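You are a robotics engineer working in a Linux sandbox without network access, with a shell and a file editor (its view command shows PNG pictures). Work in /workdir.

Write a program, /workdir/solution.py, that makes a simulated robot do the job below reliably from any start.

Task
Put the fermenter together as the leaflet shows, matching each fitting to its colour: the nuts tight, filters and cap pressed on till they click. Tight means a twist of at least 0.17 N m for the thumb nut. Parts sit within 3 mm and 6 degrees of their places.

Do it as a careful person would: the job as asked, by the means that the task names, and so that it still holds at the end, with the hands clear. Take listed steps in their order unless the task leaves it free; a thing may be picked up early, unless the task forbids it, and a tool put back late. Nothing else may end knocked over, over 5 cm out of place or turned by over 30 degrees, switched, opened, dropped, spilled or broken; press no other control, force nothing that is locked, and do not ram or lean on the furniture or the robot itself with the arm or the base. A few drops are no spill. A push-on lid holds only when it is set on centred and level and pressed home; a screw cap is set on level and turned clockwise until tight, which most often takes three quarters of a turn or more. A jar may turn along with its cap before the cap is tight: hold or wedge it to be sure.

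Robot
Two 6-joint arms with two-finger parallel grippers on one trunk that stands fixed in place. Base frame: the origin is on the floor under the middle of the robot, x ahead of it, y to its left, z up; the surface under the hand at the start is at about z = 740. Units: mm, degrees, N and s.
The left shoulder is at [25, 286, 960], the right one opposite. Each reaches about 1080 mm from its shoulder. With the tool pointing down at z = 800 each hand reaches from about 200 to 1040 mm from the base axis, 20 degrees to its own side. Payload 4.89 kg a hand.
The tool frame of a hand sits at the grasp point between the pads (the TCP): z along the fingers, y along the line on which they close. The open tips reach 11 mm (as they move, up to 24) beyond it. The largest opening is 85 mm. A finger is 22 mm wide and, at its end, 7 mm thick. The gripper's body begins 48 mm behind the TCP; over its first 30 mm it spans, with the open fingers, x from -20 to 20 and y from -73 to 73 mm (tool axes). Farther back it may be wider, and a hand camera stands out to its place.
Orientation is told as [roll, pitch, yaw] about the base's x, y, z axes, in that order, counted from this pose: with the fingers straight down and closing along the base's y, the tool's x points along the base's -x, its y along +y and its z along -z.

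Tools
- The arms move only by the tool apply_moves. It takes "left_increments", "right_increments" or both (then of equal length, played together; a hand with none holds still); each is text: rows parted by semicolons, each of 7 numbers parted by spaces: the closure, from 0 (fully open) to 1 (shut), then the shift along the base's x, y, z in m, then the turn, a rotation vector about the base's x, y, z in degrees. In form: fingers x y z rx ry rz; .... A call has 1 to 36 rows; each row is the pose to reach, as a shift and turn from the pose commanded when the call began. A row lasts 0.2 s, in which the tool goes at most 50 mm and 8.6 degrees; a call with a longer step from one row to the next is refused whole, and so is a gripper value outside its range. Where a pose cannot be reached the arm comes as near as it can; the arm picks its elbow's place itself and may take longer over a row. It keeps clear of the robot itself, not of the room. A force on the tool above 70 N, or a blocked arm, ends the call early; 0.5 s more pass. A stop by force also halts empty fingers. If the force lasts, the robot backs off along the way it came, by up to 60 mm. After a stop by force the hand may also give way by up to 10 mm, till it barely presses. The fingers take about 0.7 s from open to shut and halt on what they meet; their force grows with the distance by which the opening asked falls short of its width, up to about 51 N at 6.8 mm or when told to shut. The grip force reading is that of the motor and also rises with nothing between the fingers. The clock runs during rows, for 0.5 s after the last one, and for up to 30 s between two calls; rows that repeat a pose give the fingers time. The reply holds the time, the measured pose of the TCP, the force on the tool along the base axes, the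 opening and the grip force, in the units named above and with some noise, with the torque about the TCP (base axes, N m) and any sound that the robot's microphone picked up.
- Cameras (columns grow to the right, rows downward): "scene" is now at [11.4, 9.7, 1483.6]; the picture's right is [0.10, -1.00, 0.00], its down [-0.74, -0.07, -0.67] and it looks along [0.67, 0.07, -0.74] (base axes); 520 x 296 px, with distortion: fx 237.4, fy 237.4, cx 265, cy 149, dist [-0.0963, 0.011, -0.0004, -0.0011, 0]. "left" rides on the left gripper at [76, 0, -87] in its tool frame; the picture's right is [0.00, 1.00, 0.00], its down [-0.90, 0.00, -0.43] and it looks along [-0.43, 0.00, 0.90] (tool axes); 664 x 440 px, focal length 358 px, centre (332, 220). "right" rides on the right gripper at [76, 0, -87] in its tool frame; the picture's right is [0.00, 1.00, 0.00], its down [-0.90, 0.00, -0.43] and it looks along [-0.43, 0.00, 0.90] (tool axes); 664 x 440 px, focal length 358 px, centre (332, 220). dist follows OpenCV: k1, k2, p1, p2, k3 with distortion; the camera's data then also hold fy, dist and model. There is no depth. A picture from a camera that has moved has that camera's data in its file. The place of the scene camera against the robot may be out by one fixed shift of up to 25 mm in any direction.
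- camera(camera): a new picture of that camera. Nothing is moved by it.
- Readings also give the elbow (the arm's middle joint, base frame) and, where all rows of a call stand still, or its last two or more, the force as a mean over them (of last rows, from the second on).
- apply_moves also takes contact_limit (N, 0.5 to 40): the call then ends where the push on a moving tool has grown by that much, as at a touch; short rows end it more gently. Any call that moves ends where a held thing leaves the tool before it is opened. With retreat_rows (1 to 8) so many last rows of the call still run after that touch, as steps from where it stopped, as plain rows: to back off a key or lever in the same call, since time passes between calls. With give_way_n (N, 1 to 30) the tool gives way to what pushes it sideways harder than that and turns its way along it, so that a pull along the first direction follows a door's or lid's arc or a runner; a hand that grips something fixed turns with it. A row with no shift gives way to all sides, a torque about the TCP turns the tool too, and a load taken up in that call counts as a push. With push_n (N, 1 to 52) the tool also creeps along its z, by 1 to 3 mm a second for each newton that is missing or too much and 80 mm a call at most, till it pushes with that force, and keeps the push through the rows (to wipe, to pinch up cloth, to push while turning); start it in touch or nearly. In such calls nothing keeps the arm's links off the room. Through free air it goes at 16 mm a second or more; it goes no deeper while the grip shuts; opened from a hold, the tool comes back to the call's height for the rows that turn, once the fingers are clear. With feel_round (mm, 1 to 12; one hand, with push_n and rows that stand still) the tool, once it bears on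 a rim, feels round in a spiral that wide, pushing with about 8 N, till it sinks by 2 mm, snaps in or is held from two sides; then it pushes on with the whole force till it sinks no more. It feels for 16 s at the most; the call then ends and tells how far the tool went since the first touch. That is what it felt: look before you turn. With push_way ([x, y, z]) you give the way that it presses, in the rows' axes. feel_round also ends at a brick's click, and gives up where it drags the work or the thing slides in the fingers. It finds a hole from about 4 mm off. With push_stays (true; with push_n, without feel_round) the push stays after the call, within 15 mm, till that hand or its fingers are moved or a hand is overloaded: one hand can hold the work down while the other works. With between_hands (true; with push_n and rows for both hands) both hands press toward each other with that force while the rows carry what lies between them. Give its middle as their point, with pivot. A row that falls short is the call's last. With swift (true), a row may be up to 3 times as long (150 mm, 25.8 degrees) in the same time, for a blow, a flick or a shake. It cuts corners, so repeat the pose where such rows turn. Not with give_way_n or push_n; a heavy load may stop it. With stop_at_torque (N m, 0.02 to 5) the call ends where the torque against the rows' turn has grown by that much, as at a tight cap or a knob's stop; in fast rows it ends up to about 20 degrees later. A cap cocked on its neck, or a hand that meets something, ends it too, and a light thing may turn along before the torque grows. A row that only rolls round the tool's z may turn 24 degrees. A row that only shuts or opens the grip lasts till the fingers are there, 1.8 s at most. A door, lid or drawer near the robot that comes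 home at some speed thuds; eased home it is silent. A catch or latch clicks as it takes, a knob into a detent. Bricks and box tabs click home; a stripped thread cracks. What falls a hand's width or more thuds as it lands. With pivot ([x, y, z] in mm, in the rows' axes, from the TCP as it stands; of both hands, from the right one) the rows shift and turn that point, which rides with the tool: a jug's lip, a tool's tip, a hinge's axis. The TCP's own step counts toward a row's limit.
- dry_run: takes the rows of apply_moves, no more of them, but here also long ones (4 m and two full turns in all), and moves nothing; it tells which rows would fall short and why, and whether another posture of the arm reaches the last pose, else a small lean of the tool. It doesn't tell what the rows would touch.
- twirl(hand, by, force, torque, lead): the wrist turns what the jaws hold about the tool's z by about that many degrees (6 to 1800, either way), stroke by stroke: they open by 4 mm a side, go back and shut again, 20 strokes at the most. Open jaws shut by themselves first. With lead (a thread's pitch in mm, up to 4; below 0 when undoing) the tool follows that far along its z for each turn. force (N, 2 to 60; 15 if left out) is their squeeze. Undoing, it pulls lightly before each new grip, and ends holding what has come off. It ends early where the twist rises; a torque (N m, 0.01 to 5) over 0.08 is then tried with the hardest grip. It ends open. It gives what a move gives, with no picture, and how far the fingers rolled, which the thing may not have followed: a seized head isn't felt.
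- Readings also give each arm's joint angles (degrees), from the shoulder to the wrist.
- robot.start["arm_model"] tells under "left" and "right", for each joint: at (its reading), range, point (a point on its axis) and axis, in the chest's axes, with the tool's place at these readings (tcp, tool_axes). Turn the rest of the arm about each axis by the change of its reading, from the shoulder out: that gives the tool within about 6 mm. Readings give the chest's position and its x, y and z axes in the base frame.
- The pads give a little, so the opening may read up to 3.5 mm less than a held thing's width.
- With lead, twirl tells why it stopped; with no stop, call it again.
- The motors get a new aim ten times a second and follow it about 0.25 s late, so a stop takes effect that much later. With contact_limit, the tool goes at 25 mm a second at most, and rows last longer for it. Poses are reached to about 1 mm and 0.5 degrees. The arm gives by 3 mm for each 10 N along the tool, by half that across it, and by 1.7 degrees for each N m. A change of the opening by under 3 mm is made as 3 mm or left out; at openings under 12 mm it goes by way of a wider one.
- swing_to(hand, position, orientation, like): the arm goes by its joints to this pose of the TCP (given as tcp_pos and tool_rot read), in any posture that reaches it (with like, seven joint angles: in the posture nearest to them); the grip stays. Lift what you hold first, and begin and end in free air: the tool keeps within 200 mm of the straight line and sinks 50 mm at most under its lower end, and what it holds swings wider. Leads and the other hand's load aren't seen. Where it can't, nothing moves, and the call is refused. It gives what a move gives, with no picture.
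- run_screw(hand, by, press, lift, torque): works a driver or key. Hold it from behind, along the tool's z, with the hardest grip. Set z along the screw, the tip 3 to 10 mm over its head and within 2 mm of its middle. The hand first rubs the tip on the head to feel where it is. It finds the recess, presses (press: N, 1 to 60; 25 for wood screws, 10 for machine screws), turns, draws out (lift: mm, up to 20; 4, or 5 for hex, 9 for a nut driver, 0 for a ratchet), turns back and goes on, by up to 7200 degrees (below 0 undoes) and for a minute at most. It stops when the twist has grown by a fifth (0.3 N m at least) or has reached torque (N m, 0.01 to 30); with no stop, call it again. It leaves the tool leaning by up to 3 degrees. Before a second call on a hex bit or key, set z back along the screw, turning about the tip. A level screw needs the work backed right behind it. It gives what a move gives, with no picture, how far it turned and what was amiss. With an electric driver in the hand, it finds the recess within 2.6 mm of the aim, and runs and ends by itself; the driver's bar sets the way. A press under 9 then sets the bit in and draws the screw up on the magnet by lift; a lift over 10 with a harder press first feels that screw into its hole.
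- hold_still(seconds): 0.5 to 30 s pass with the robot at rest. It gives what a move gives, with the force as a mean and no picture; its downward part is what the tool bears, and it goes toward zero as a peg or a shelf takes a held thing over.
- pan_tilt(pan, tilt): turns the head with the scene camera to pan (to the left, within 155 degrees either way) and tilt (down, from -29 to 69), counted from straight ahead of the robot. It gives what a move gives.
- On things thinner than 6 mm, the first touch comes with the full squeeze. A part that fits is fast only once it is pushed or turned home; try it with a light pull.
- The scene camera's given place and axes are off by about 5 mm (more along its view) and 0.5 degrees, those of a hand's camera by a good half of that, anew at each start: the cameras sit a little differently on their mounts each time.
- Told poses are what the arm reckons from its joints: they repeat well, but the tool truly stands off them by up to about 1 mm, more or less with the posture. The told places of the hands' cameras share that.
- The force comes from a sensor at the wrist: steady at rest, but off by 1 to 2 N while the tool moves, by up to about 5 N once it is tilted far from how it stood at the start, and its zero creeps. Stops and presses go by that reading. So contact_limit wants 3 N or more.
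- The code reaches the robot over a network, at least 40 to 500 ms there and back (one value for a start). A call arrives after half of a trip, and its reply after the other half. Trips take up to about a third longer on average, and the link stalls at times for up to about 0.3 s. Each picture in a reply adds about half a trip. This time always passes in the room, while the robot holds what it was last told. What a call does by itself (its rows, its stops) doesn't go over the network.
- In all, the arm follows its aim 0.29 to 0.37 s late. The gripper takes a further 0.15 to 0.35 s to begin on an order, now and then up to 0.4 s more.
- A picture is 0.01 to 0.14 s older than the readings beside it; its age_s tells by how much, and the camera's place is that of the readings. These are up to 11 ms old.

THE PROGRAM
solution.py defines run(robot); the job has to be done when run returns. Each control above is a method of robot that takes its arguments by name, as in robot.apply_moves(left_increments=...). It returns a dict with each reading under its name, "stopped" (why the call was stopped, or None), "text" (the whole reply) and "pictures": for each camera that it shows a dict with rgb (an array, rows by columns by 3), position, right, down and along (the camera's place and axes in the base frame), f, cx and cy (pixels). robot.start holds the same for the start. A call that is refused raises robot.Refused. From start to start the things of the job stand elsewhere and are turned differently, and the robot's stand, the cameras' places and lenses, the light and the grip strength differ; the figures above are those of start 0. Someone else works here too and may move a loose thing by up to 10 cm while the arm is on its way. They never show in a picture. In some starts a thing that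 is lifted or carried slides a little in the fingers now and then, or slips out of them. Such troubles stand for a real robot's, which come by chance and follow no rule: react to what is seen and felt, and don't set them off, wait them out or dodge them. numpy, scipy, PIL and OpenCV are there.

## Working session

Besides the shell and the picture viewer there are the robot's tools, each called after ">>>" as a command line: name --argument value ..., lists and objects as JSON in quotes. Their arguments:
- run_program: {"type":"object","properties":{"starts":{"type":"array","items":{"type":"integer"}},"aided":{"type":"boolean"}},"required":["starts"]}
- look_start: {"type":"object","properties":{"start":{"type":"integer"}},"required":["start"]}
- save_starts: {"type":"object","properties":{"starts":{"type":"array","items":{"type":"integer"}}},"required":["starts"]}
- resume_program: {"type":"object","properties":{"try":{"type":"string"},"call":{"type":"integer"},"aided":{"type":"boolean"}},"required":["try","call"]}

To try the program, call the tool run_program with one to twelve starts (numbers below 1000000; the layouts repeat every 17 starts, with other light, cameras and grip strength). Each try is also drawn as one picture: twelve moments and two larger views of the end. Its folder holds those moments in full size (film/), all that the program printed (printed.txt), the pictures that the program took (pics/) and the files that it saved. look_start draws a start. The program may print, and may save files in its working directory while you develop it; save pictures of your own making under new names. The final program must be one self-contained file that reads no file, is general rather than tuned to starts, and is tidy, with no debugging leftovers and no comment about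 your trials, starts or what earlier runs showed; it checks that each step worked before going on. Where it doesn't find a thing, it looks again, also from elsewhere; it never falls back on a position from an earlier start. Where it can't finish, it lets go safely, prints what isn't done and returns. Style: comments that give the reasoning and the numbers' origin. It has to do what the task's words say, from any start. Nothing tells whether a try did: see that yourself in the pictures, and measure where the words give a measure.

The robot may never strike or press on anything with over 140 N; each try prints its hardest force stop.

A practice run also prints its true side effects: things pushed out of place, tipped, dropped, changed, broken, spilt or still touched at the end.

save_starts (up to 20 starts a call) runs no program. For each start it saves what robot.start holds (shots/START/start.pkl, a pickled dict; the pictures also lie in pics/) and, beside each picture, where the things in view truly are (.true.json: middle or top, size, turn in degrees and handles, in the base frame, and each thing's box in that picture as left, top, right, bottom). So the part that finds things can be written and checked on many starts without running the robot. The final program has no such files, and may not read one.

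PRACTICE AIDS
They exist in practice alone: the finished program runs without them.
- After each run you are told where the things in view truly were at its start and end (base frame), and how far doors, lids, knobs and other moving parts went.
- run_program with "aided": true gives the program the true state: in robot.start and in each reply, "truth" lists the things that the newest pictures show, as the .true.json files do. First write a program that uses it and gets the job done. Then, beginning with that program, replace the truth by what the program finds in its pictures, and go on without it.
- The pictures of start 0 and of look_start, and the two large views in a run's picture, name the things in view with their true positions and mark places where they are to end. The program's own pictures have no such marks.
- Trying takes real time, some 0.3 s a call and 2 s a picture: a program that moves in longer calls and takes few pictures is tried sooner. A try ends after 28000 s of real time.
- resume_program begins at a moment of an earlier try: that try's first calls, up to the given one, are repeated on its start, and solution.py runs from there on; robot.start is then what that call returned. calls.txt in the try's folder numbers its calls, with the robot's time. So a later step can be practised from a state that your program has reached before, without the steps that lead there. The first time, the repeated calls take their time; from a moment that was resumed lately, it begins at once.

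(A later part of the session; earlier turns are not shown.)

```bash
cd /workdir; cat dev/build.sh; wc -l src/*.py; cat src/00_head.py src/10_shapes.py
```

```text
#!/bin/bash
# build.sh final | build.sh LAST [state.pkl]
cd /workdir
if [ "$1" = final ]; then cat src/*.py | grep -v '# dev$' > solution.py
else cat src/*.py dev/main.py > solution.py; echo "LAST = ${1:-99}" >> solution.py; python3 dev/modes.py $MODES >> solution.py
 if [ -n "$2" ]; then python3 -c "
import sys,pickle;b=open('$2','rb').read();print('RESUME = \"%s\"'%b.hex());print('call',pickle.loads(b)['calls'],file=sys.stderr)" >> solution.py; else echo "RESUME = None" >> solution.py; fi
fi
python3 -m py_compile solution.py && rm -rf __pycache__
  105 src/00_head.py
  294 src/10_shapes.py
  286 src/20_vision.py
  252 src/30_arm.py
  192 src/40_bench.py
   41 src/45_steps.py
  260 src/50_work.py
  108 src/55_wrench.py
  377 src/60_job.py
 1915 total
"""Put the bench fermenter together as its leaflet shows.

Order (leaflet steps 2 to 11): vessel, baffle cage, stirrer, gasket, head plate, four thumb
nuts, three probes, two pipes and the cooler, cap and two filters, motor.

Every part is handled alike.  Its wire model is fitted to the edges in the hand cameras'
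pictures; an arm and a grasp are chosen that reach, and keep clear, at both ends of the way; the
part is measured again between the fingers, set down by feel, and looked at in its place.

Units are mm, degrees and N.  A pose is a 4 x 4 matrix in the base frame.  The parts' sizes are
read off pictures of the kit; those of the hand come from the robot's description.
"""
import itertools
from dataclasses import dataclass, replace
from functools import cached_property, lru_cache

import cv2
import numpy as np
from scipy.spatial.transform import Rotation

UP = np.array([0.0, 0.0, 1.0])
FINGERS_DOWN = np.diag([-1.0, 1.0, -1.0])       # the tool's axes at orientation [0, 0, 0]


class Setback(Exception):
    """A step did not work out; the message says what was seen or felt."""


# ---------------------------------------------------------------------------------- geometry

def pose_at(place=(0, 0, 0), axes=None):
    pose = np.eye(4)
    pose[:3, 3] = place
    if axes is not None:
        pose[:3, :3] = axes
    return pose


def turn(yaw=0.0, pitch=0.0, roll=0.0):
    return Rotation.from_euler("xyz", [roll, pitch, yaw], degrees=True).as_matrix()


def shifted(pose, by):
    return pose_at(pose[:3, 3] + by, pose[:3, :3])


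def apply(pose, points):
    return np.asarray(points, float) @ pose[:3, :3].T + pose[:3, 3]


def inverse(pose):
    return pose_at(-pose[:3, 3] @ pose[:3, :3], pose[:3, :3].T)


def nudges(steps):
    """Poses from rows of (shift, rotation vector)."""
    steps = np.atleast_2d(steps)
    poses = np.tile(np.eye(4), (len(steps), 1, 1))
    poses[:, :3, :3] = Rotation.from_rotvec(steps[:, 3:], degrees=True).as_matrix()
    poses[:, :3, 3] = steps[:, :3]
    return poses


def turn_between(start, end):
    return Rotation.from_matrix(end[:3, :3] @ start[:3, :3].T).as_rotvec(degrees=True)


def blend(start, end, share):
    axes = Rotation.from_rotvec(share * turn_between(start, end), degrees=True).as_matrix()
    return pose_at(start[:3, 3] + share * (end - start)[:3, 3], axes @ start[:3, :3])


def distance(first, second):
    return float(np.linalg.norm(first[:3, 3] - second[:3, 3]))


def span(first, second):
    """About how far a hand's outer parts go across from one pose to the other."""
    return np.hypot(*(second - first)[:2, 3]) + 2 * np.linalg.norm(turn_between(first, second))


def angle(first, second):
    return float(np.degrees(np.arccos(np.clip(first @ second, -1, 1))))


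def heading(vector):
    return float(np.degrees(np.arctan2(vector[1], vector[0])))


def polar(radius, bearing, z=0.0):
    return np.array([radius * np.cos(np.radians(bearing)), radius * np.sin(np.radians(bearing)), z])


def wrap(degrees):
    return (degrees + 180) % 360 - 180


def unit(vectors):
    return vectors / np.maximum(np.linalg.norm(vectors, axis=-1, keepdims=True), 1e-9)


def behind_box(points, eye, corners):
    """Which points have the box with these two opposite corners between them and the eye."""
    cuts = (np.array(corners)[:, None] - points) / (eye - points + 1e-9)
    return np.maximum(cuts.min(0).max(1), 0) < np.minimum(cuts.max(0).min(1), 1)


# ------------------------------------------------------------------------------------ shapes

class Shape:
    """A wire model: turned bodies along z, straight edges, and spots of known colour."""

    def __init__(self, spacing, see_through=False):
        self.spacing = spacing          # between the points at which edges are sampled
        self.see_through = see_through
        self.cones = []                 # x, y, z0, r0, z1, r1, bore
        self.bulk = []                  # more such cones, without edges, around what juts out
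        self.blocks = []                # x, y, half length, half width, top; without edges, too
        self.spots = []                 # point, colour
        self.points = np.zeros((0, 3))
        self.tangents = np.zeros((0, 3))

    def _add(self, points, tangents):
        self.points = np.vstack([self.points, points])
        self.tangents = np.vstack([self.tangents, np.broadcast_to(tangents, points.shape)])

    def ring(self, radius, z, at=(0, 0)):
        count = max(10, int(2 * np.pi * radius / self.spacing))
        out = np.array([polar(1, 360 * k / count) for k in range(count)])
        self._add(radius * out + [at[0], at[1], z], np.cross(UP, out))
        return self

    def turned(self, profile, at=(0, 0), bore=0.0, rings=True):
        """A body with this (radius, z) outline, listed upwards."""
        for (r0, z0), (r1, z1) in zip(profile, profile[1:]):
            if z1 > z0:
                self.cones.append((at[0], at[1], z0, r0, z1, r1, bore))
        for radius, z in profile if rings else ():
            self.ring(radius, z, at)
        if bore and rings:
            self.ring(bore, profile[-1][1], at)
        return self

    def line(self, *corners):
        for start, end in zip(np.array(corners, float), np.array(corners[1:], float)):
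            self._add(self._between(start, end), unit(end - start))
        return self

    def rectangle(self, x, y, z):
        return self.line((-x, -y, z), (x, -y, z), (x, y, z), (-x, y, z), (-x, -y, z))

    def paint(self, colour, *points):
        self.spots += [(np.array(point, float), colour) for point in points]
        return self

    def _between(self, start, end):
        count = max(1, round(np.linalg.norm(end - start) / self.spacing))
        return start + np.outer((np.arange(count) + 0.5) / count, end - start)

    @cached_property
    def foot(self):
        return min([*self.points[:, 2], *(cone[2] for cone in self.cones)])

    @cached_property
    def top(self):
        return max([*self.points[:, 2], *(cone[4] for cone in self.cones)])

    @cached_property
    def middle(self):
        return UP * (self.foot + self.top) / 2

    @cached_property
    def radius(self):
        return float(np.linalg.norm(self.points[:, :2], axis=1).max())

    @cached_property
    def hull(self):
        """Points on its outside, to keep it off other things while it is carried."""
        return np.array([polar(radius, bearing, z) + (x, y, 0) for x, y, z0, r0, z1, r1, _ in self.cones + self.bulk
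                         for radius, z in np.linspace((r0, z0), (r1, z1), 2 + int(z1 - z0) // 25)
                         for bearing in range(0, 360, 30 if radius > 15 else 90)] + list(self.points[::4]))

    def hides(self, points, eye, roughly=False):
        """Which points have one of the bodies between them and the eye (all in own axes)."""
        hidden = np.zeros(len(points), bool)
        for x, y, length, width, top in roughly * self.blocks:
            hidden |= behind_box(points, eye, [(x - length, y - width, 0), (x + length, y + width, top - 2)])
        if self.see_through or not self.cones:
            return hidden
        x, y, z0, r0, z1, r1, bore = np.array(self.cones + roughly * self.bulk).T[:, :, None]
        ray = eye - points
        rise = np.where(np.abs(ray[:, 2]) < 1e-6, 1e-6, ray[:, 2])
        skin = 0.15                     # bodies are shrunk so that they don't hide their own rims
        ends = np.clip([(z0 + skin - points[:, 2]) / rise, (z1 - skin - points[:, 2]) / rise], 0, 1)
        enter, leave = ends.min(0), ends.max(0)
        px, py = points[:, 0] - x, points[:, 1] - y
        nearest = -(px * ray[:, 0] + py * ray[:, 1]) / (ray[:, 0] ** 2 + ray[:, 1] ** 2 + 1e-9)
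        along = np.array([enter, np.clip(nearest, enter, leave), leave])
        radial = np.hypot(px + along * ray[:, 0], py + along * ray[:, 1])
        outer = r0 + (r1 - r0) * (points[:, 2] + along * rise - z0) / (z1 - z0)
        return hidden | ((leave > enter) & (radial < outer - skin).any(0) & (radial.max(0) > bore + skin)).any(0)

    def edges(self, eye):
        """Points and tangents of the creases and outlines that show from the eye (own axes)."""
        points, tangents = [self.points], [self.tangents]
        for x, y, z0, r0, z1, r1, _ in self.cones:
            away = eye[:2] - (x, y)
            cosine = (r0 + (r1 - r0) * (eye[2] - z0) / (z1 - z0)) / max(np.hypot(*away), 1e-6)
            for side in (1, -1) if abs(cosine) < 1 else ():
                bearing = heading(away) + side * np.degrees(np.arccos(cosine))
                low, high = polar(r0, bearing, z0), polar(r1, bearing, z1)
                points.append(self._between(low, high) + (x, y, 0))
                tangents.append(np.broadcast_to(unit(high - low), points[-1].shape))
        points, tangents = np.vstack(points), np.vstack(tangents)
        shown = ~self.hides(points, eye)
        return points[shown], tangents[shown]


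# The stand's axes: origin on the table under the vessel's seat, y towards the wide pair of rods.
RODS = [polar(72, bearing)[:2] for bearing in (35, 235, 145, 305)]      # listed crosswise
ROD_TOP = 142.0
PORTS = {colour: polar(34, 60 * k)[:2]
         for k, colour in enumerate(("yellow", "green", "purple", "orange", "red", "blue"))}
PORT_HEIGHT = 16.0      # above the head plate's underside
RACK_TOP = 114.0        # the fittings hang in the rack by their shoulders


def stand_shape():
    shape = Shape(5).turned([(60, 18), (60, 35)], bore=54, rings=False).ring(60, 35)
    shape.rectangle(85, 78, 18)
    for rod in RODS:
        shape.turned([(3, 24.5), (3, ROD_TOP)], rod, rings=False).ring(6, 24.5, rod)
    shape.blocks.append((0, 0, 85, 78, 18))
    return shape.paint("navy", *[(x, y, 18) for x in (-75, 75) for y in (-68, -25, 10, 68)])


def plate_shape():
    shape = Shape(3).turned([(13, 6), (13, 32)], rings=False).ring(13, 32).ring(4.6, 32)
    shape.cones.append((0, 0, 0, 62, 6, 62, 0))
    for colour, port in PORTS.items():
        shape.turned([(10, 6), (10, PORT_HEIGHT)], port, bore=7.8, rings=False)
        shape.ring(10, 6.5, port).ring(10, PORT_HEIGHT, port).ring(6.2, 14.8, port)
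        shape.paint(colour, *[polar(8.3, bearing, PORT_HEIGHT) + (*port, 0) for bearing in (0, 180)])
    for rod in RODS:
        shape.ring(3.5, 6, rod)
    shape.line((-41, -70, 6), (41, -70, 6))
    for side in (1, -1):
        shape.line((side * 52.1, -60.9, 6), (side * 69.8, 39.4, 6))
        shape.line((side * 61, 52.1, 6), (side * 11, 62, 6))
    shape.bulk += [(0, 0, 0, 72, 6, 72, 0)] + [(*0.8 * rod, 0, 26, 6, 26, 0) for rod in RODS]
    return shape


def cage_shape():
    shape = Shape(4).turned([(48.5, 77), (48.5, 85)], bore=44.8).ring(44.8, 77)
    shape.turned([(49, 0), (49, 6)], bore=44.8, rings=False).ring(49, 6).ring(44.8, 6)
    shape.turned([(7.5, 6), (7.5, 49)], bore=6.2, rings=False).ring(7.5, 49).ring(4.1, 47)
    for bearing in (0, 120, 240):
        shape.line(polar(42, bearing, 6), polar(42, bearing, 90), polar(49, bearing, 90))
        shape.blocks.append((*polar(45.5, bearing)[:2], 2.5, 2.5, 90))
        for side in (90, -90):
            edge = polar(3, bearing + side, 4)
            shape.line(polar(9, bearing) + edge, polar(42, bearing) + edge)
    return shape


def stirrer_shape(blades=True):
    """From the blunt foot upwards; two six-bladed wheels, the longer end of the shaft on top.

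    Lying, it rests on its blades; upright they may be turned any way, and are left out.
    """
    shape = Shape(2).turned([(2, 0), (4, 4), (4, 99), (1.7, 106)], rings=False).ring(1.7, 106)
    for z in (37, 59):
        for bearing in range(30, 360, 60) if blades else ():
            shape.line(polar(10, bearing, z - 5), polar(20, bearing, z - 5),
                       polar(20, bearing, z + 5), polar(10, bearing, z + 5))
        shape.cones += [(0, 0, z - 1, 14, z + 1, 14, 0), (0, 0, z - 5, 6, z + 5, 6, 0)]
        shape.bulk.append((0, 0, z - 5, 20, z + 5, 20, 0))
    return shape if blades else shape.ring(14, 60)


def stirrer_ends():
    """Only its ends tell which way round it lies: the pointed one is 10 mm the longer."""
    shape = Shape(0.7).turned([(2, 0), (4, 4)], rings=False).ring(2, 0)
    return shape.turned([(4, 95), (4, 99), (1.7, 106)], rings=False).ring(1.7, 106), 48


def leaflet_shape():
    """The A3 board leans back by 30 degrees; its lower right frames, with the top view, mark it."""
    def at(across, up):
        return across, up * 0.5, 4 + up * 0.866

    shape = Shape(7).line(at(-60, 0), at(210, 0), at(210, 95))
    shape.line(at(84, 12), at(158, 12), at(158, 80), at(84, 80), at(84, 12))
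    shape.line(at(-60, 95), at(200, 95)).line(at(40, 7), at(40, 95))
    shape.blocks += [(0, 150, 212, 150 - up * 0.5, 4 + (up + 20) * 0.866) for up in range(0, 300, 20)]
    shape.paint("navy", at(89, 30), at(153, 30))
    return shape.paint("purple", at(113, 58)).paint("green", at(128, 58))


def pads_shape(gap, tip):
    """Both finger pads in tool axes, as the hand's camera sees them: 22 x 37.6, rubber on metal."""
    shape = Shape(1)
    corner = [(5.7 + 5.3 * np.cos(a), 5.3 - 5.3 * np.sin(a)) for a in np.radians(range(0, 91, 18))]
    outline = [(11, 6.6, 5.3), (11, 6.6, 37.6), (11, 0, 37.6), (-11, 0, 37.6),
               *[(-x, 0, up) for x, up in corner], *[(x, 0, up) for x, up in corner[:1:-1]],
               (corner[2][0], 6.6, corner[2][1])]
    for side, edge in itertools.product((1, -1), (outline, [(11, 1.5, 5.3), (11, 1.5, 37.6)])):
        shape.line(*[(x, side * (gap / 2 + out), tip - up) for x, out, up in edge])
    return shape


def rack_shape():
    shape = Shape(3).rectangle(135, 17.6, RACK_TOP)
    for k in range(6):
        shape.ring(6.5, RACK_TOP, (45 * (k - 2.5), 0))
    shape.blocks += [(0, 0, 137, 20, RACK_TOP), (0, 0, 136, 32, 7)]
    return shape


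class Kind:
    """What a part looks like, how it can come to rest on the table, and where to take hold of it."""

    def __init__(self, shape, grips=(), upright=0.0, lying=None, repeat=0, head=None, yaws=None, ends=None,
                 flips=False):
        self.shape = shape
        self.head = head or shape       # what there is to go by while it stands in a hole
        self.grips = grips              # how far off its axis, upper end, width, length between the pads
        self.repeat = repeat            # the turn after which it looks the same; 0 if round
        self.yaws = yaws or (0, repeat)         # the turns in which it is looked for when upright
        # What tells its two ends apart, and the height about which the rest of it is symmetric.
        self.ends, self.waist = ends or (shape, shape.middle[2])
        self.rests = {}                 # the first is how it is laid out, the others how it may fall
        if upright is not None:
            self.rests["upright"] = pose_at(UP * upright)
        if lying is not None:
            self.rests["lying"] = pose_at(UP * lying, turn(pitch=90)) @ pose_at(-shape.middle)
        if flips:
            self.rests["upright"], self.rests["upside down"] = np.eye(4), pose_at(UP * shape.top, turn(roll=180))

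    def reversed(self, pose):
        return pose @ pose_at(UP * 2 * self.waist, turn(roll=180))

    def looks(self, pose):
        """The model of what shows of it when it rests in this pose."""
        return self.head if pose[2, 2] > 0.9 else self.shape


def fitting(colour, length, stem, body, height, nub):
    """A probe or pipe, from its shoulder: stem below, coloured body and metal nub above."""
    def head():
        shape = Shape(2).turned([(body, 0), (body, height - 2)])
        shape.turned([(nub, height), (nub, height + 8.3)])
        return shape.paint(colour, *[(0, 0, share * height) for share in (0.4, 0.25, 0.55)],
                           *[polar(body - 1.5, bearing, height - 1) for bearing in (0, 90, 180, 270)])

    neck = [(stem, -25), (6, -19)] if stem < 6 else []
    whole = head().turned([(stem / 3, -length), (stem, 5 - length), *neck, (6, 0)], rings=False)
    return Kind(whole, [(0, height - 1, 2 * body, 20)], upright=RACK_TOP, lying=body, head=head())


def filter_kind(colour):
    shape = Shape(1.5).turned([(7, 0), (7, 11), (8.4, 11), (10.9, 13.5), (10.9, 26.8), (8.4, 29.3),
                               (3.5, 29.3), (3.5, 37.7)])
    shape.paint(colour, (0, 0, 21), (0, 0, 4), (0, 7, 21), (0, -7, 21), (0, 0, 34))
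    return Kind(shape, [(0, 27, 22, 14)], upright=None, lying=11, flips=True, ends=(shape, 20.1))


KINDS = {
    "stand": Kind(stand_shape(), repeat=360),
    "leaflet": Kind(leaflet_shape(), repeat=360, yaws=(-130, -50)),     # it faces its reader
    "rack": Kind(rack_shape(), [(0, RACK_TOP, 36, 16)], repeat=180),
    "holder": Kind(Shape(3).turned([(26, 0), (26, 6)]).turned([(9, 6), (9, 29.5)], bore=4.3)
                   .paint("white", *[polar(20, bearing, 6) for bearing in range(0, 360, 60)])),
    "vessel": Kind(Shape(5, see_through=True).turned([(53, 0), (53, 95), (57, 95), (57, 100)], bore=50, rings=False)
                   .ring(57, 100).ring(50, 100).ring(50, 4), [(52.9, 100, 8.2, 22)]),
    "cage": Kind(cage_shape(), [(0, 49, 15, 12), (46, 85, 5, 14)], repeat=120),
    "stirrer": Kind(stirrer_shape(), [(0, 91, 8, 16), (0, 24, 8, 16)], upright=None, lying=17.6,
                    head=stirrer_shape(blades=False), ends=stirrer_ends()),
    "gasket": Kind(Shape(5).turned([(61, 0), (61, 10)], bore=48)
                   .paint("red", *[polar(55, bearing, 10) for bearing in range(0, 360, 45)]),
                   [(53.9, 10, 14.2, 8)]),
    "head plate": Kind(plate_shape(), [(0, 32, 26, 13.5)], repeat=360),
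    "nut": Kind(Shape(1.5).turned([(7.5, 0), (7.5, 6)]).turned([(11.7, 6), (11.7, 18)]).ring(4.4, 0).ring(3.3, 18)
                .paint("brass", *[polar(8.5, bearing, 14.5) for bearing in range(0, 360, 60)]),
                [(0, 18, 23.6, 13)], lying=11.7, flips=True, ends=(Shape(0.7).ring(7.5, 0), 12)),     # the collar
    "temperature probe": fitting("yellow", 92, 3, 8.85, 34, 5),
    "oxygen probe": fitting("blue", 96, 6, 8.85, 40, 5),
    "acidity probe": fitting("red", 96, 6, 8.85, 40, 5),
    "sampling pipe": fitting("orange", 84, 3, 8.85, 30, 3.5),
    "exhaust cooler": fitting("purple", 28, 6, 10, 52, 3.5),
    "air pipe": fitting("green", 104, 3, 8.85, 30, 3.5),
    "cap": Kind(Shape(1.2).turned([(8, 0), (8, 16), (6, 18)]).ring(4.4, 0)
                .paint("orange", (0, 0, 9), *[polar(4, bearing, 16) for bearing in (0, 120, 240)]),
                [(0, 17, 16, 13)], lying=8, flips=True),
    "exhaust filter": filter_kind("purple"),
    "air filter": filter_kind("green"),
    "motor": Kind(Shape(3).turned([(17, 0), (17, 20), (17, 78), (17, 84), (15, 86)]), [(0, 85, 34, 22)], lying=17),
}
```

```bash
cd /workdir; cat src/20_vision.py
```

```text
# ------------------------------------------------------------------------------------ vision

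DIRECTIONS = 8          # edges are sorted into this many orientations

# Hue (degrees) and least saturation of each paint, once the table is balanced to its pale green.
TABLE_COLOUR = np.array([146.0, 152.0, 138.0])
HUES = {"red": (-15, 16, 0.45), "orange": (14, 33, 0.55), "brass": (28, 56, 0.45),
        "yellow": (40, 62, 0.5), "green": (105, 165, 0.35), "blue": (200, 232, 0.45),
        "navy": (190, 240, 0.2), "purple": (250, 295, 0.25)}


def tip_reach(gap):
    """How far the tips stand beyond the TCP: the pads swing on 57 mm links."""
    return np.sqrt(57.15 ** 2 - (gap / 2 - 5.9) ** 2) - 32.65


def told_camera(picture):
    axes = np.column_stack([picture[key] for key in ("right", "down", "along")])
    return pose_at(picture["position"], Rotation.from_matrix(axes).as_matrix())


class Shot:
    """A hand camera's picture, with the poses of the camera and of the hand that carries it."""

    def __init__(self, picture, camera, tool=None, gap=None):
        self.camera, self.tool, self.gap = camera, tool, gap
        self.focal = picture["f"]
        self.centre = np.array([picture["cx"], picture["cy"]]) - 0.5
        self.image = cv2.GaussianBlur(np.asarray(picture["rgb"], np.float32), (0, 0), 0.8)
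        self.size = np.array(self.image.shape[1::-1])

    def project(self, points, camera=None):
        camera = self.camera if camera is None else camera
        local = (points - camera[:3, 3]) @ camera[:3, :3]
        return self.centre + self.focal * local[..., :2] / np.maximum(local[..., 2:], 1.0)

    def on_level(self, pixels, z):
        """Where the rays through these pixels come down to the height z."""
        rays = np.c_[(pixels - self.centre) / self.focal, np.ones(len(pixels))] @ self.camera[:3, :3].T
        eye = self.camera[:3, 3]
        return eye + rays * ((z - eye[2]) / np.minimum(rays[:, 2:], -1e-3))

    def cells(self, pixels):
        """Row and column indices."""
        index = np.clip(np.rint(pixels), 0, self.size - 1).astype(int)
        return index[..., 1], index[..., 0]

    def shows(self, points):
        """Which points lie in the frame and not behind a finger."""
        pixels = self.project(points)
        shown = ((pixels > 3) & (pixels < self.size - 4)).all(1)
        if self.gap is None:
            return shown
        points, eye = (apply(inverse(self.tool), places) for places in (points, self.camera[:3, 3]))
        tip, pad = tip_reach(self.gap), self.gap / 2
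        finger = [((-12, pad - 0.3, tip - 38), (12, pad + 8, tip + 1)),
                  ((-8, pad + 7, tip - 40), (8, pad + 14, tip - 5)),
                  ((-20, pad - 2, tip - 90), (20, pad + 34, tip - 36))]
        for box, side in itertools.product(finger, (1, -1)):
            shown &= ~behind_box(points, eye, np.array(box) * (1, side, 1))
        return shown

    @cached_property
    def slopes(self):
        """The gradient of the colour channel that changes most, in grey levels per pixel."""
        across, down = (cv2.Sobel(self.image, cv2.CV_32F, *order) / 8 for order in ((1, 0), (0, 1)))
        channel = np.argmax(across ** 2 + down ** 2, axis=2)[..., None]
        return [np.take_along_axis(slope, channel, 2)[..., 0] for slope in (across, down)]

    @cached_property
    def faintest(self):
        """The weakest gradient that stands out from this picture's grain."""
        return max(1.6, 2.6 * float(np.percentile(np.hypot(*self.slopes), 40)))

    @cached_property
    def edge_distance(self):
        """For each orientation, every pixel's distance to the nearest such edge."""
        across, down = self.slopes
        edges = cv2.Canny((across * 16).astype(np.int16), (down * 16).astype(np.int16),
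                          16 * self.faintest, 26 * self.faintest, L2gradient=True) > 0
        direction = np.arctan2(down, across) * DIRECTIONS / np.pi
        maps = []
        for k in range(DIRECTIONS):
            alike = np.abs((direction - k + DIRECTIONS / 2) % DIRECTIONS - DIRECTIONS / 2) < 1.15
            maps.append(cv2.distanceTransform((~(edges & alike)).astype(np.uint8), cv2.DIST_L2, 3))
        return np.minimum(maps, 100)

    @cached_property
    def colours(self):
        """A mask for each paint.  The table fills most of the view and gives the white balance."""
        pixels = self.image[::4, ::4].reshape(-1, 3)
        table = np.median(pixels[pixels[:, 1] > 0.6 * np.percentile(pixels[:, 1], 70)], axis=0)
        balanced = (self.image * (TABLE_COLOUR / table)).astype(np.float32)
        hue, saturation, value = cv2.split(cv2.cvtColor(balanced, cv2.COLOR_RGB2HSV))
        masks = {name: ((hue - low) % 360 < high - low) & (saturation > least) & (value > 25)
                 for name, (low, high, least) in HUES.items()}
        masks["brass"] |= (self.image[..., :2].min(2) > 225) & (saturation > 0.1)       # glare
        masks["white"] = (value > 110) & (saturation < 0.2) & (balanced[..., 0] > 0.99 * balanced[..., 1])
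        return masks

    def find_edges(self, pixels, normals, reach):
        """Offset along each normal to the likeliest edge within reach, and a weight for it."""
        steps = np.arange(-reach - 1, reach + 1.1, 0.5)
        lines = (pixels[:, None] + steps[:, None] * normals[:, None]).astype(np.float32)
        profile = cv2.remap(self.image, lines[..., 0], lines[..., 1], cv2.INTER_CUBIC,
                            borderMode=cv2.BORDER_REPLICATE)
        slope = np.sqrt(((profile[:, 2:] - profile[:, :-2]) ** 2).mean(2))
        before, here, after = slope[:, :-2], slope[:, 1:-1], slope[:, 2:]
        steps = steps[2:-2]
        peaks = (here >= before) & (here > after) & (here > 0.7 * self.faintest)
        best = (np.arange(len(pixels)),
                np.argmax(peaks * np.sqrt(here) * np.exp(-(steps / reach) ** 2), axis=1))
        bend = np.minimum(before[best] - 2 * here[best] + after[best], -1e-6)
        offsets = steps[best[1]] + np.clip(0.25 * (before[best] - after[best]) / bend, -0.5, 0.5)
        return offsets, peaks[best] * np.minimum(1, here[best] / (3 * self.faintest))


class Outline:
    """The edges that a shape should show in one shot when it stands near a given pose."""

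    def __init__(self, shape, pose, shot, others=()):
        self.shape, self.shot = shape, shot
        eye = shot.camera[:3, 3]

        def in_sight(points):
            shown = shot.shows(points)
            for other, place in others:
                back = inverse(place)
                shown &= ~other.hides(apply(back, points), apply(back, eye), roughly=True)
            return shown

        points, tangents = shape.edges(apply(inverse(pose), eye))
        shown = in_sight(apply(pose, np.vstack([points] + [spot for spot, _ in shape.spots])))
        self.spots = list(itertools.compress(shape.spots, shown[len(points):]))
        shown = shown[:len(points)]
        self.share = float(shown.mean())
        self.points = points[shown]
        along = unit(self.pixels(pose, 0.1 * tangents[shown]) - self.pixels(pose))
        self.normals = along[:, ::-1] * (1, -1)
        direction = np.arctan2(self.normals[:, 1], self.normals[:, 0]) * DIRECTIONS / np.pi
        self.directions = np.rint(direction).astype(int) % DIRECTIONS

    def pixels(self, pose, offset=0.0, camera=None):
        return self.shot.project(apply(pose, self.points + offset), camera)

    def _cells(self, poses, points):
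        return self.shot.cells(self.shot.project(
            points @ poses[:, :3, :3].transpose(0, 2, 1) + poses[:, None, :3, 3]))

    def scores(self, poses, slack, most=90):
        """For each pose, how well edges (to within slack pixels) and colours agree: 0 to 1."""
        if not len(self.points):
            return np.zeros(len(poses))
        some = np.unique(np.linspace(0, len(self.points) - 1, most).astype(int))
        cells, directions = self._cells(poses, self.points[some]), self.directions[some]
        along, across = (np.exp(-0.5 * (self.shot.edge_distance[(way, *cells)] / slack) ** 2).mean(1)
                         for way in (directions, (directions + DIRECTIONS // 2) % DIRECTIONS))
        # Print and clutter have edges in every direction, so crossing edges count against a match.
        score = along - 0.3 * across
        if self.spots:
            rows, columns = self._cells(poses, np.array([spot for spot, _ in self.spots]))
            wrong = sum(~self.shot.colours[colour][rows[:, k], columns[:, k]] for k, (_, colour) in enumerate(self.spots))
            score *= 1 - 0.7 * wrong / max(len(self.spots), len(self.shape.spots) / 2)  # a few may just be covered
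        return score

    def match(self, pose, reach):
        """Pair each point with an edge of the picture."""
        pixels = self.pixels(pose)
        offsets, self.weights = self.shot.find_edges(pixels, self.normals, reach)
        self.found = pixels + offsets[:, None] * self.normals

    def misses(self, pose, camera=None):
        """Distance in pixels from each point to the edge that it is paired with."""
        return ((self.pixels(pose, camera=camera) - self.found) * self.normals).sum(1)


def fit(shape, pose, shots, spread, about=None, others=(), search=True):
    """Fit a shape to pictures; returns its pose and the match's score (nan if it is out of sight).

    spread says how far it may be off: three shifts and three turns in the axes of the pose
    `about` (by default the base's axes at the shape's middle), 0 for those that are known.
    others are (shape, pose) pairs that may stand in front of it.
    """
    spread = np.array(spread, float)
    about = pose_at(apply(pose, shape.middle)) if about is None else about
    local = inverse(about) @ pose
    free = np.flatnonzero(spread)

    def posed(steps):
        return about @ nudges(steps) @ local

    def outlines(step):
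        views = [Outline(shape, posed(step)[0], shot, others) for shot in shots]
        return [view for view in views if len(view.points) >= 12]

    def scores(views, steps, slack, most=90):
        poses = posed(steps)
        return np.average([view.scores(poses, slack, most) for view in views], axis=0,
                          weights=[len(view.points) for view in views])

    step = np.zeros(6)
    scatter = np.random.default_rng(0).normal(size=(150 * len(free), 6))
    scatter[0] = 0
    for scale, slack in ((1.2, 3.0), (0.5, 2.0), (0.2, 1.2)) if search else ():
        views = outlines(step)
        if not views:
            return pose, np.nan
        steps = step + scale * spread * scatter
        unlikely = 0.004 * ((steps[:, free] / spread[free]) ** 2).sum(1)
        step = steps[np.argmax(scores(views, steps, slack) - unlikely)]

    for reach in (3.0, 2.0, 1.5):
        views = outlines(step)
        if not views:
            return pose, np.nan
        for view in views:
            view.match(posed(step)[0], reach)
        weights = np.concatenate([view.weights for view in views])
        weights *= min(1, 60 / (weights.sum() + 1e-9))          # neighbouring points share their errors
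        trials = posed(np.vstack([step, step + 0.01 * np.eye(6)[free]]))
        misses, *probed = (np.concatenate([view.misses(trial) for view in views]) for trial in trials)
        slopes = (np.array(probed) - misses).T / 0.01
        change = np.zeros(len(free))
        for _ in range(5):              # least squares, reweighted so that stray edges drop out
            trust = weights / (1 + ((misses + slopes @ change) / (0.3 * reach)) ** 2)
            change = -np.linalg.solve(slopes.T * trust @ slopes + np.diag(spread[free] ** -2),
                                      slopes.T @ (trust * misses) + step[free] / spread[free] ** 2)
        step[free] += change
    return posed(step)[0], float(scores(views, step, 1.2, 400)[0])


def fit_warily(shape, pose, shots, usual, mishap, margin, about=None, others=()):
    """Fit within the usual spread, unless the wider one of a mishap scores better by the margin."""
    near, far = (fit(shape, pose, shots, spread, about, others) for spread in (usual, mishap))
    log("    warily", round(near[1], 2), round(far[1], 2))  # dev
    return far if far[1] > near[1] + margin else near


def detect(kind, rest, shot, table, height_doubt, count=1):
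    """Search a whole picture for a part that rests so on the table; returns (score, pose) pairs."""
    shape = kind.looks(rest)
    first, last = kind.yaws if abs(rest[2, 2]) > 0.9 else (0, 360)
    extent = np.linalg.norm(apply(rest, shape.points)[:, :2], axis=1).max()
    yaw_step = float(np.clip(np.degrees(6 / extent), 3, 20))    # moves the far edges by 6 mm
    stances = [pose_at(UP * table, turn(yaw)) @ rest for yaw in np.arange(first, last + 1, yaw_step)]

    # Only such pixels are tried as have the first spot's colour or, for bare metal and glass, as
    # lie on an edge.
    if shape.spots:
        anchor, likely = shape.spots[0][0], shot.colours[shape.spots[0][1]]
    else:
        anchor, likely = shape.points[np.argmax(apply(rest, shape.points)[:, 2])], shot.edge_distance.min(0) < 3
    pixels = 3 * np.argwhere(likely[::3, ::3])[:, ::-1]
    places = shot.on_level(pixels, table + apply(rest, anchor)[2])
    near = (np.linalg.norm(places - shot.camera[:3, 3], axis=1) < 750) & shot.shows(places)
    places, tiles = places[near], (pixels[near] // 110) @ (1, 100)

    candidates = []
    for tile in np.unique(tiles):       # within a tile the part looks much the same everywhere
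        spots = places[tiles == tile]
        for stance in stances:
            poses = np.tile(stance, (len(spots), 1, 1))
            poses[:, :3, 3] += spots - apply(stance, anchor)
            view = Outline(shape, poses[len(poses) // 2], shot)
            if view.share > 0.3:
                scores = view.scores(poses, 2.5, 40)
                candidates += [(scores[k], poses[k]) for k in np.argsort(-scores)[:1 + 20 * (count > 1)]]

    def distinct(matches, limit, by_turn):
        kept = []
        for score, pose in sorted(matches, key=lambda match: -match[0]):
            if len(kept) < limit and all(
                    np.linalg.norm(apply(pose, shape.middle) - apply(other, shape.middle)) > 12
                    or by_turn and np.linalg.norm(turn_between(pose, other)) > 25 for _, other in kept):
                kept.append((score, pose))
        return kept

    results = []
    for score, pose in distinct(candidates, count + 4, True):
        if score > 0.25:
            pose, score = fit(shape, pose, [shot], (3, 3, height_doubt, 0, 0, yaw_step * (last > first) / 2))
            if score > 0 and Outline(shape, pose, shot).share > 0.55:
                results.append((score, pose))
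    return distinct(results, count, False)
```

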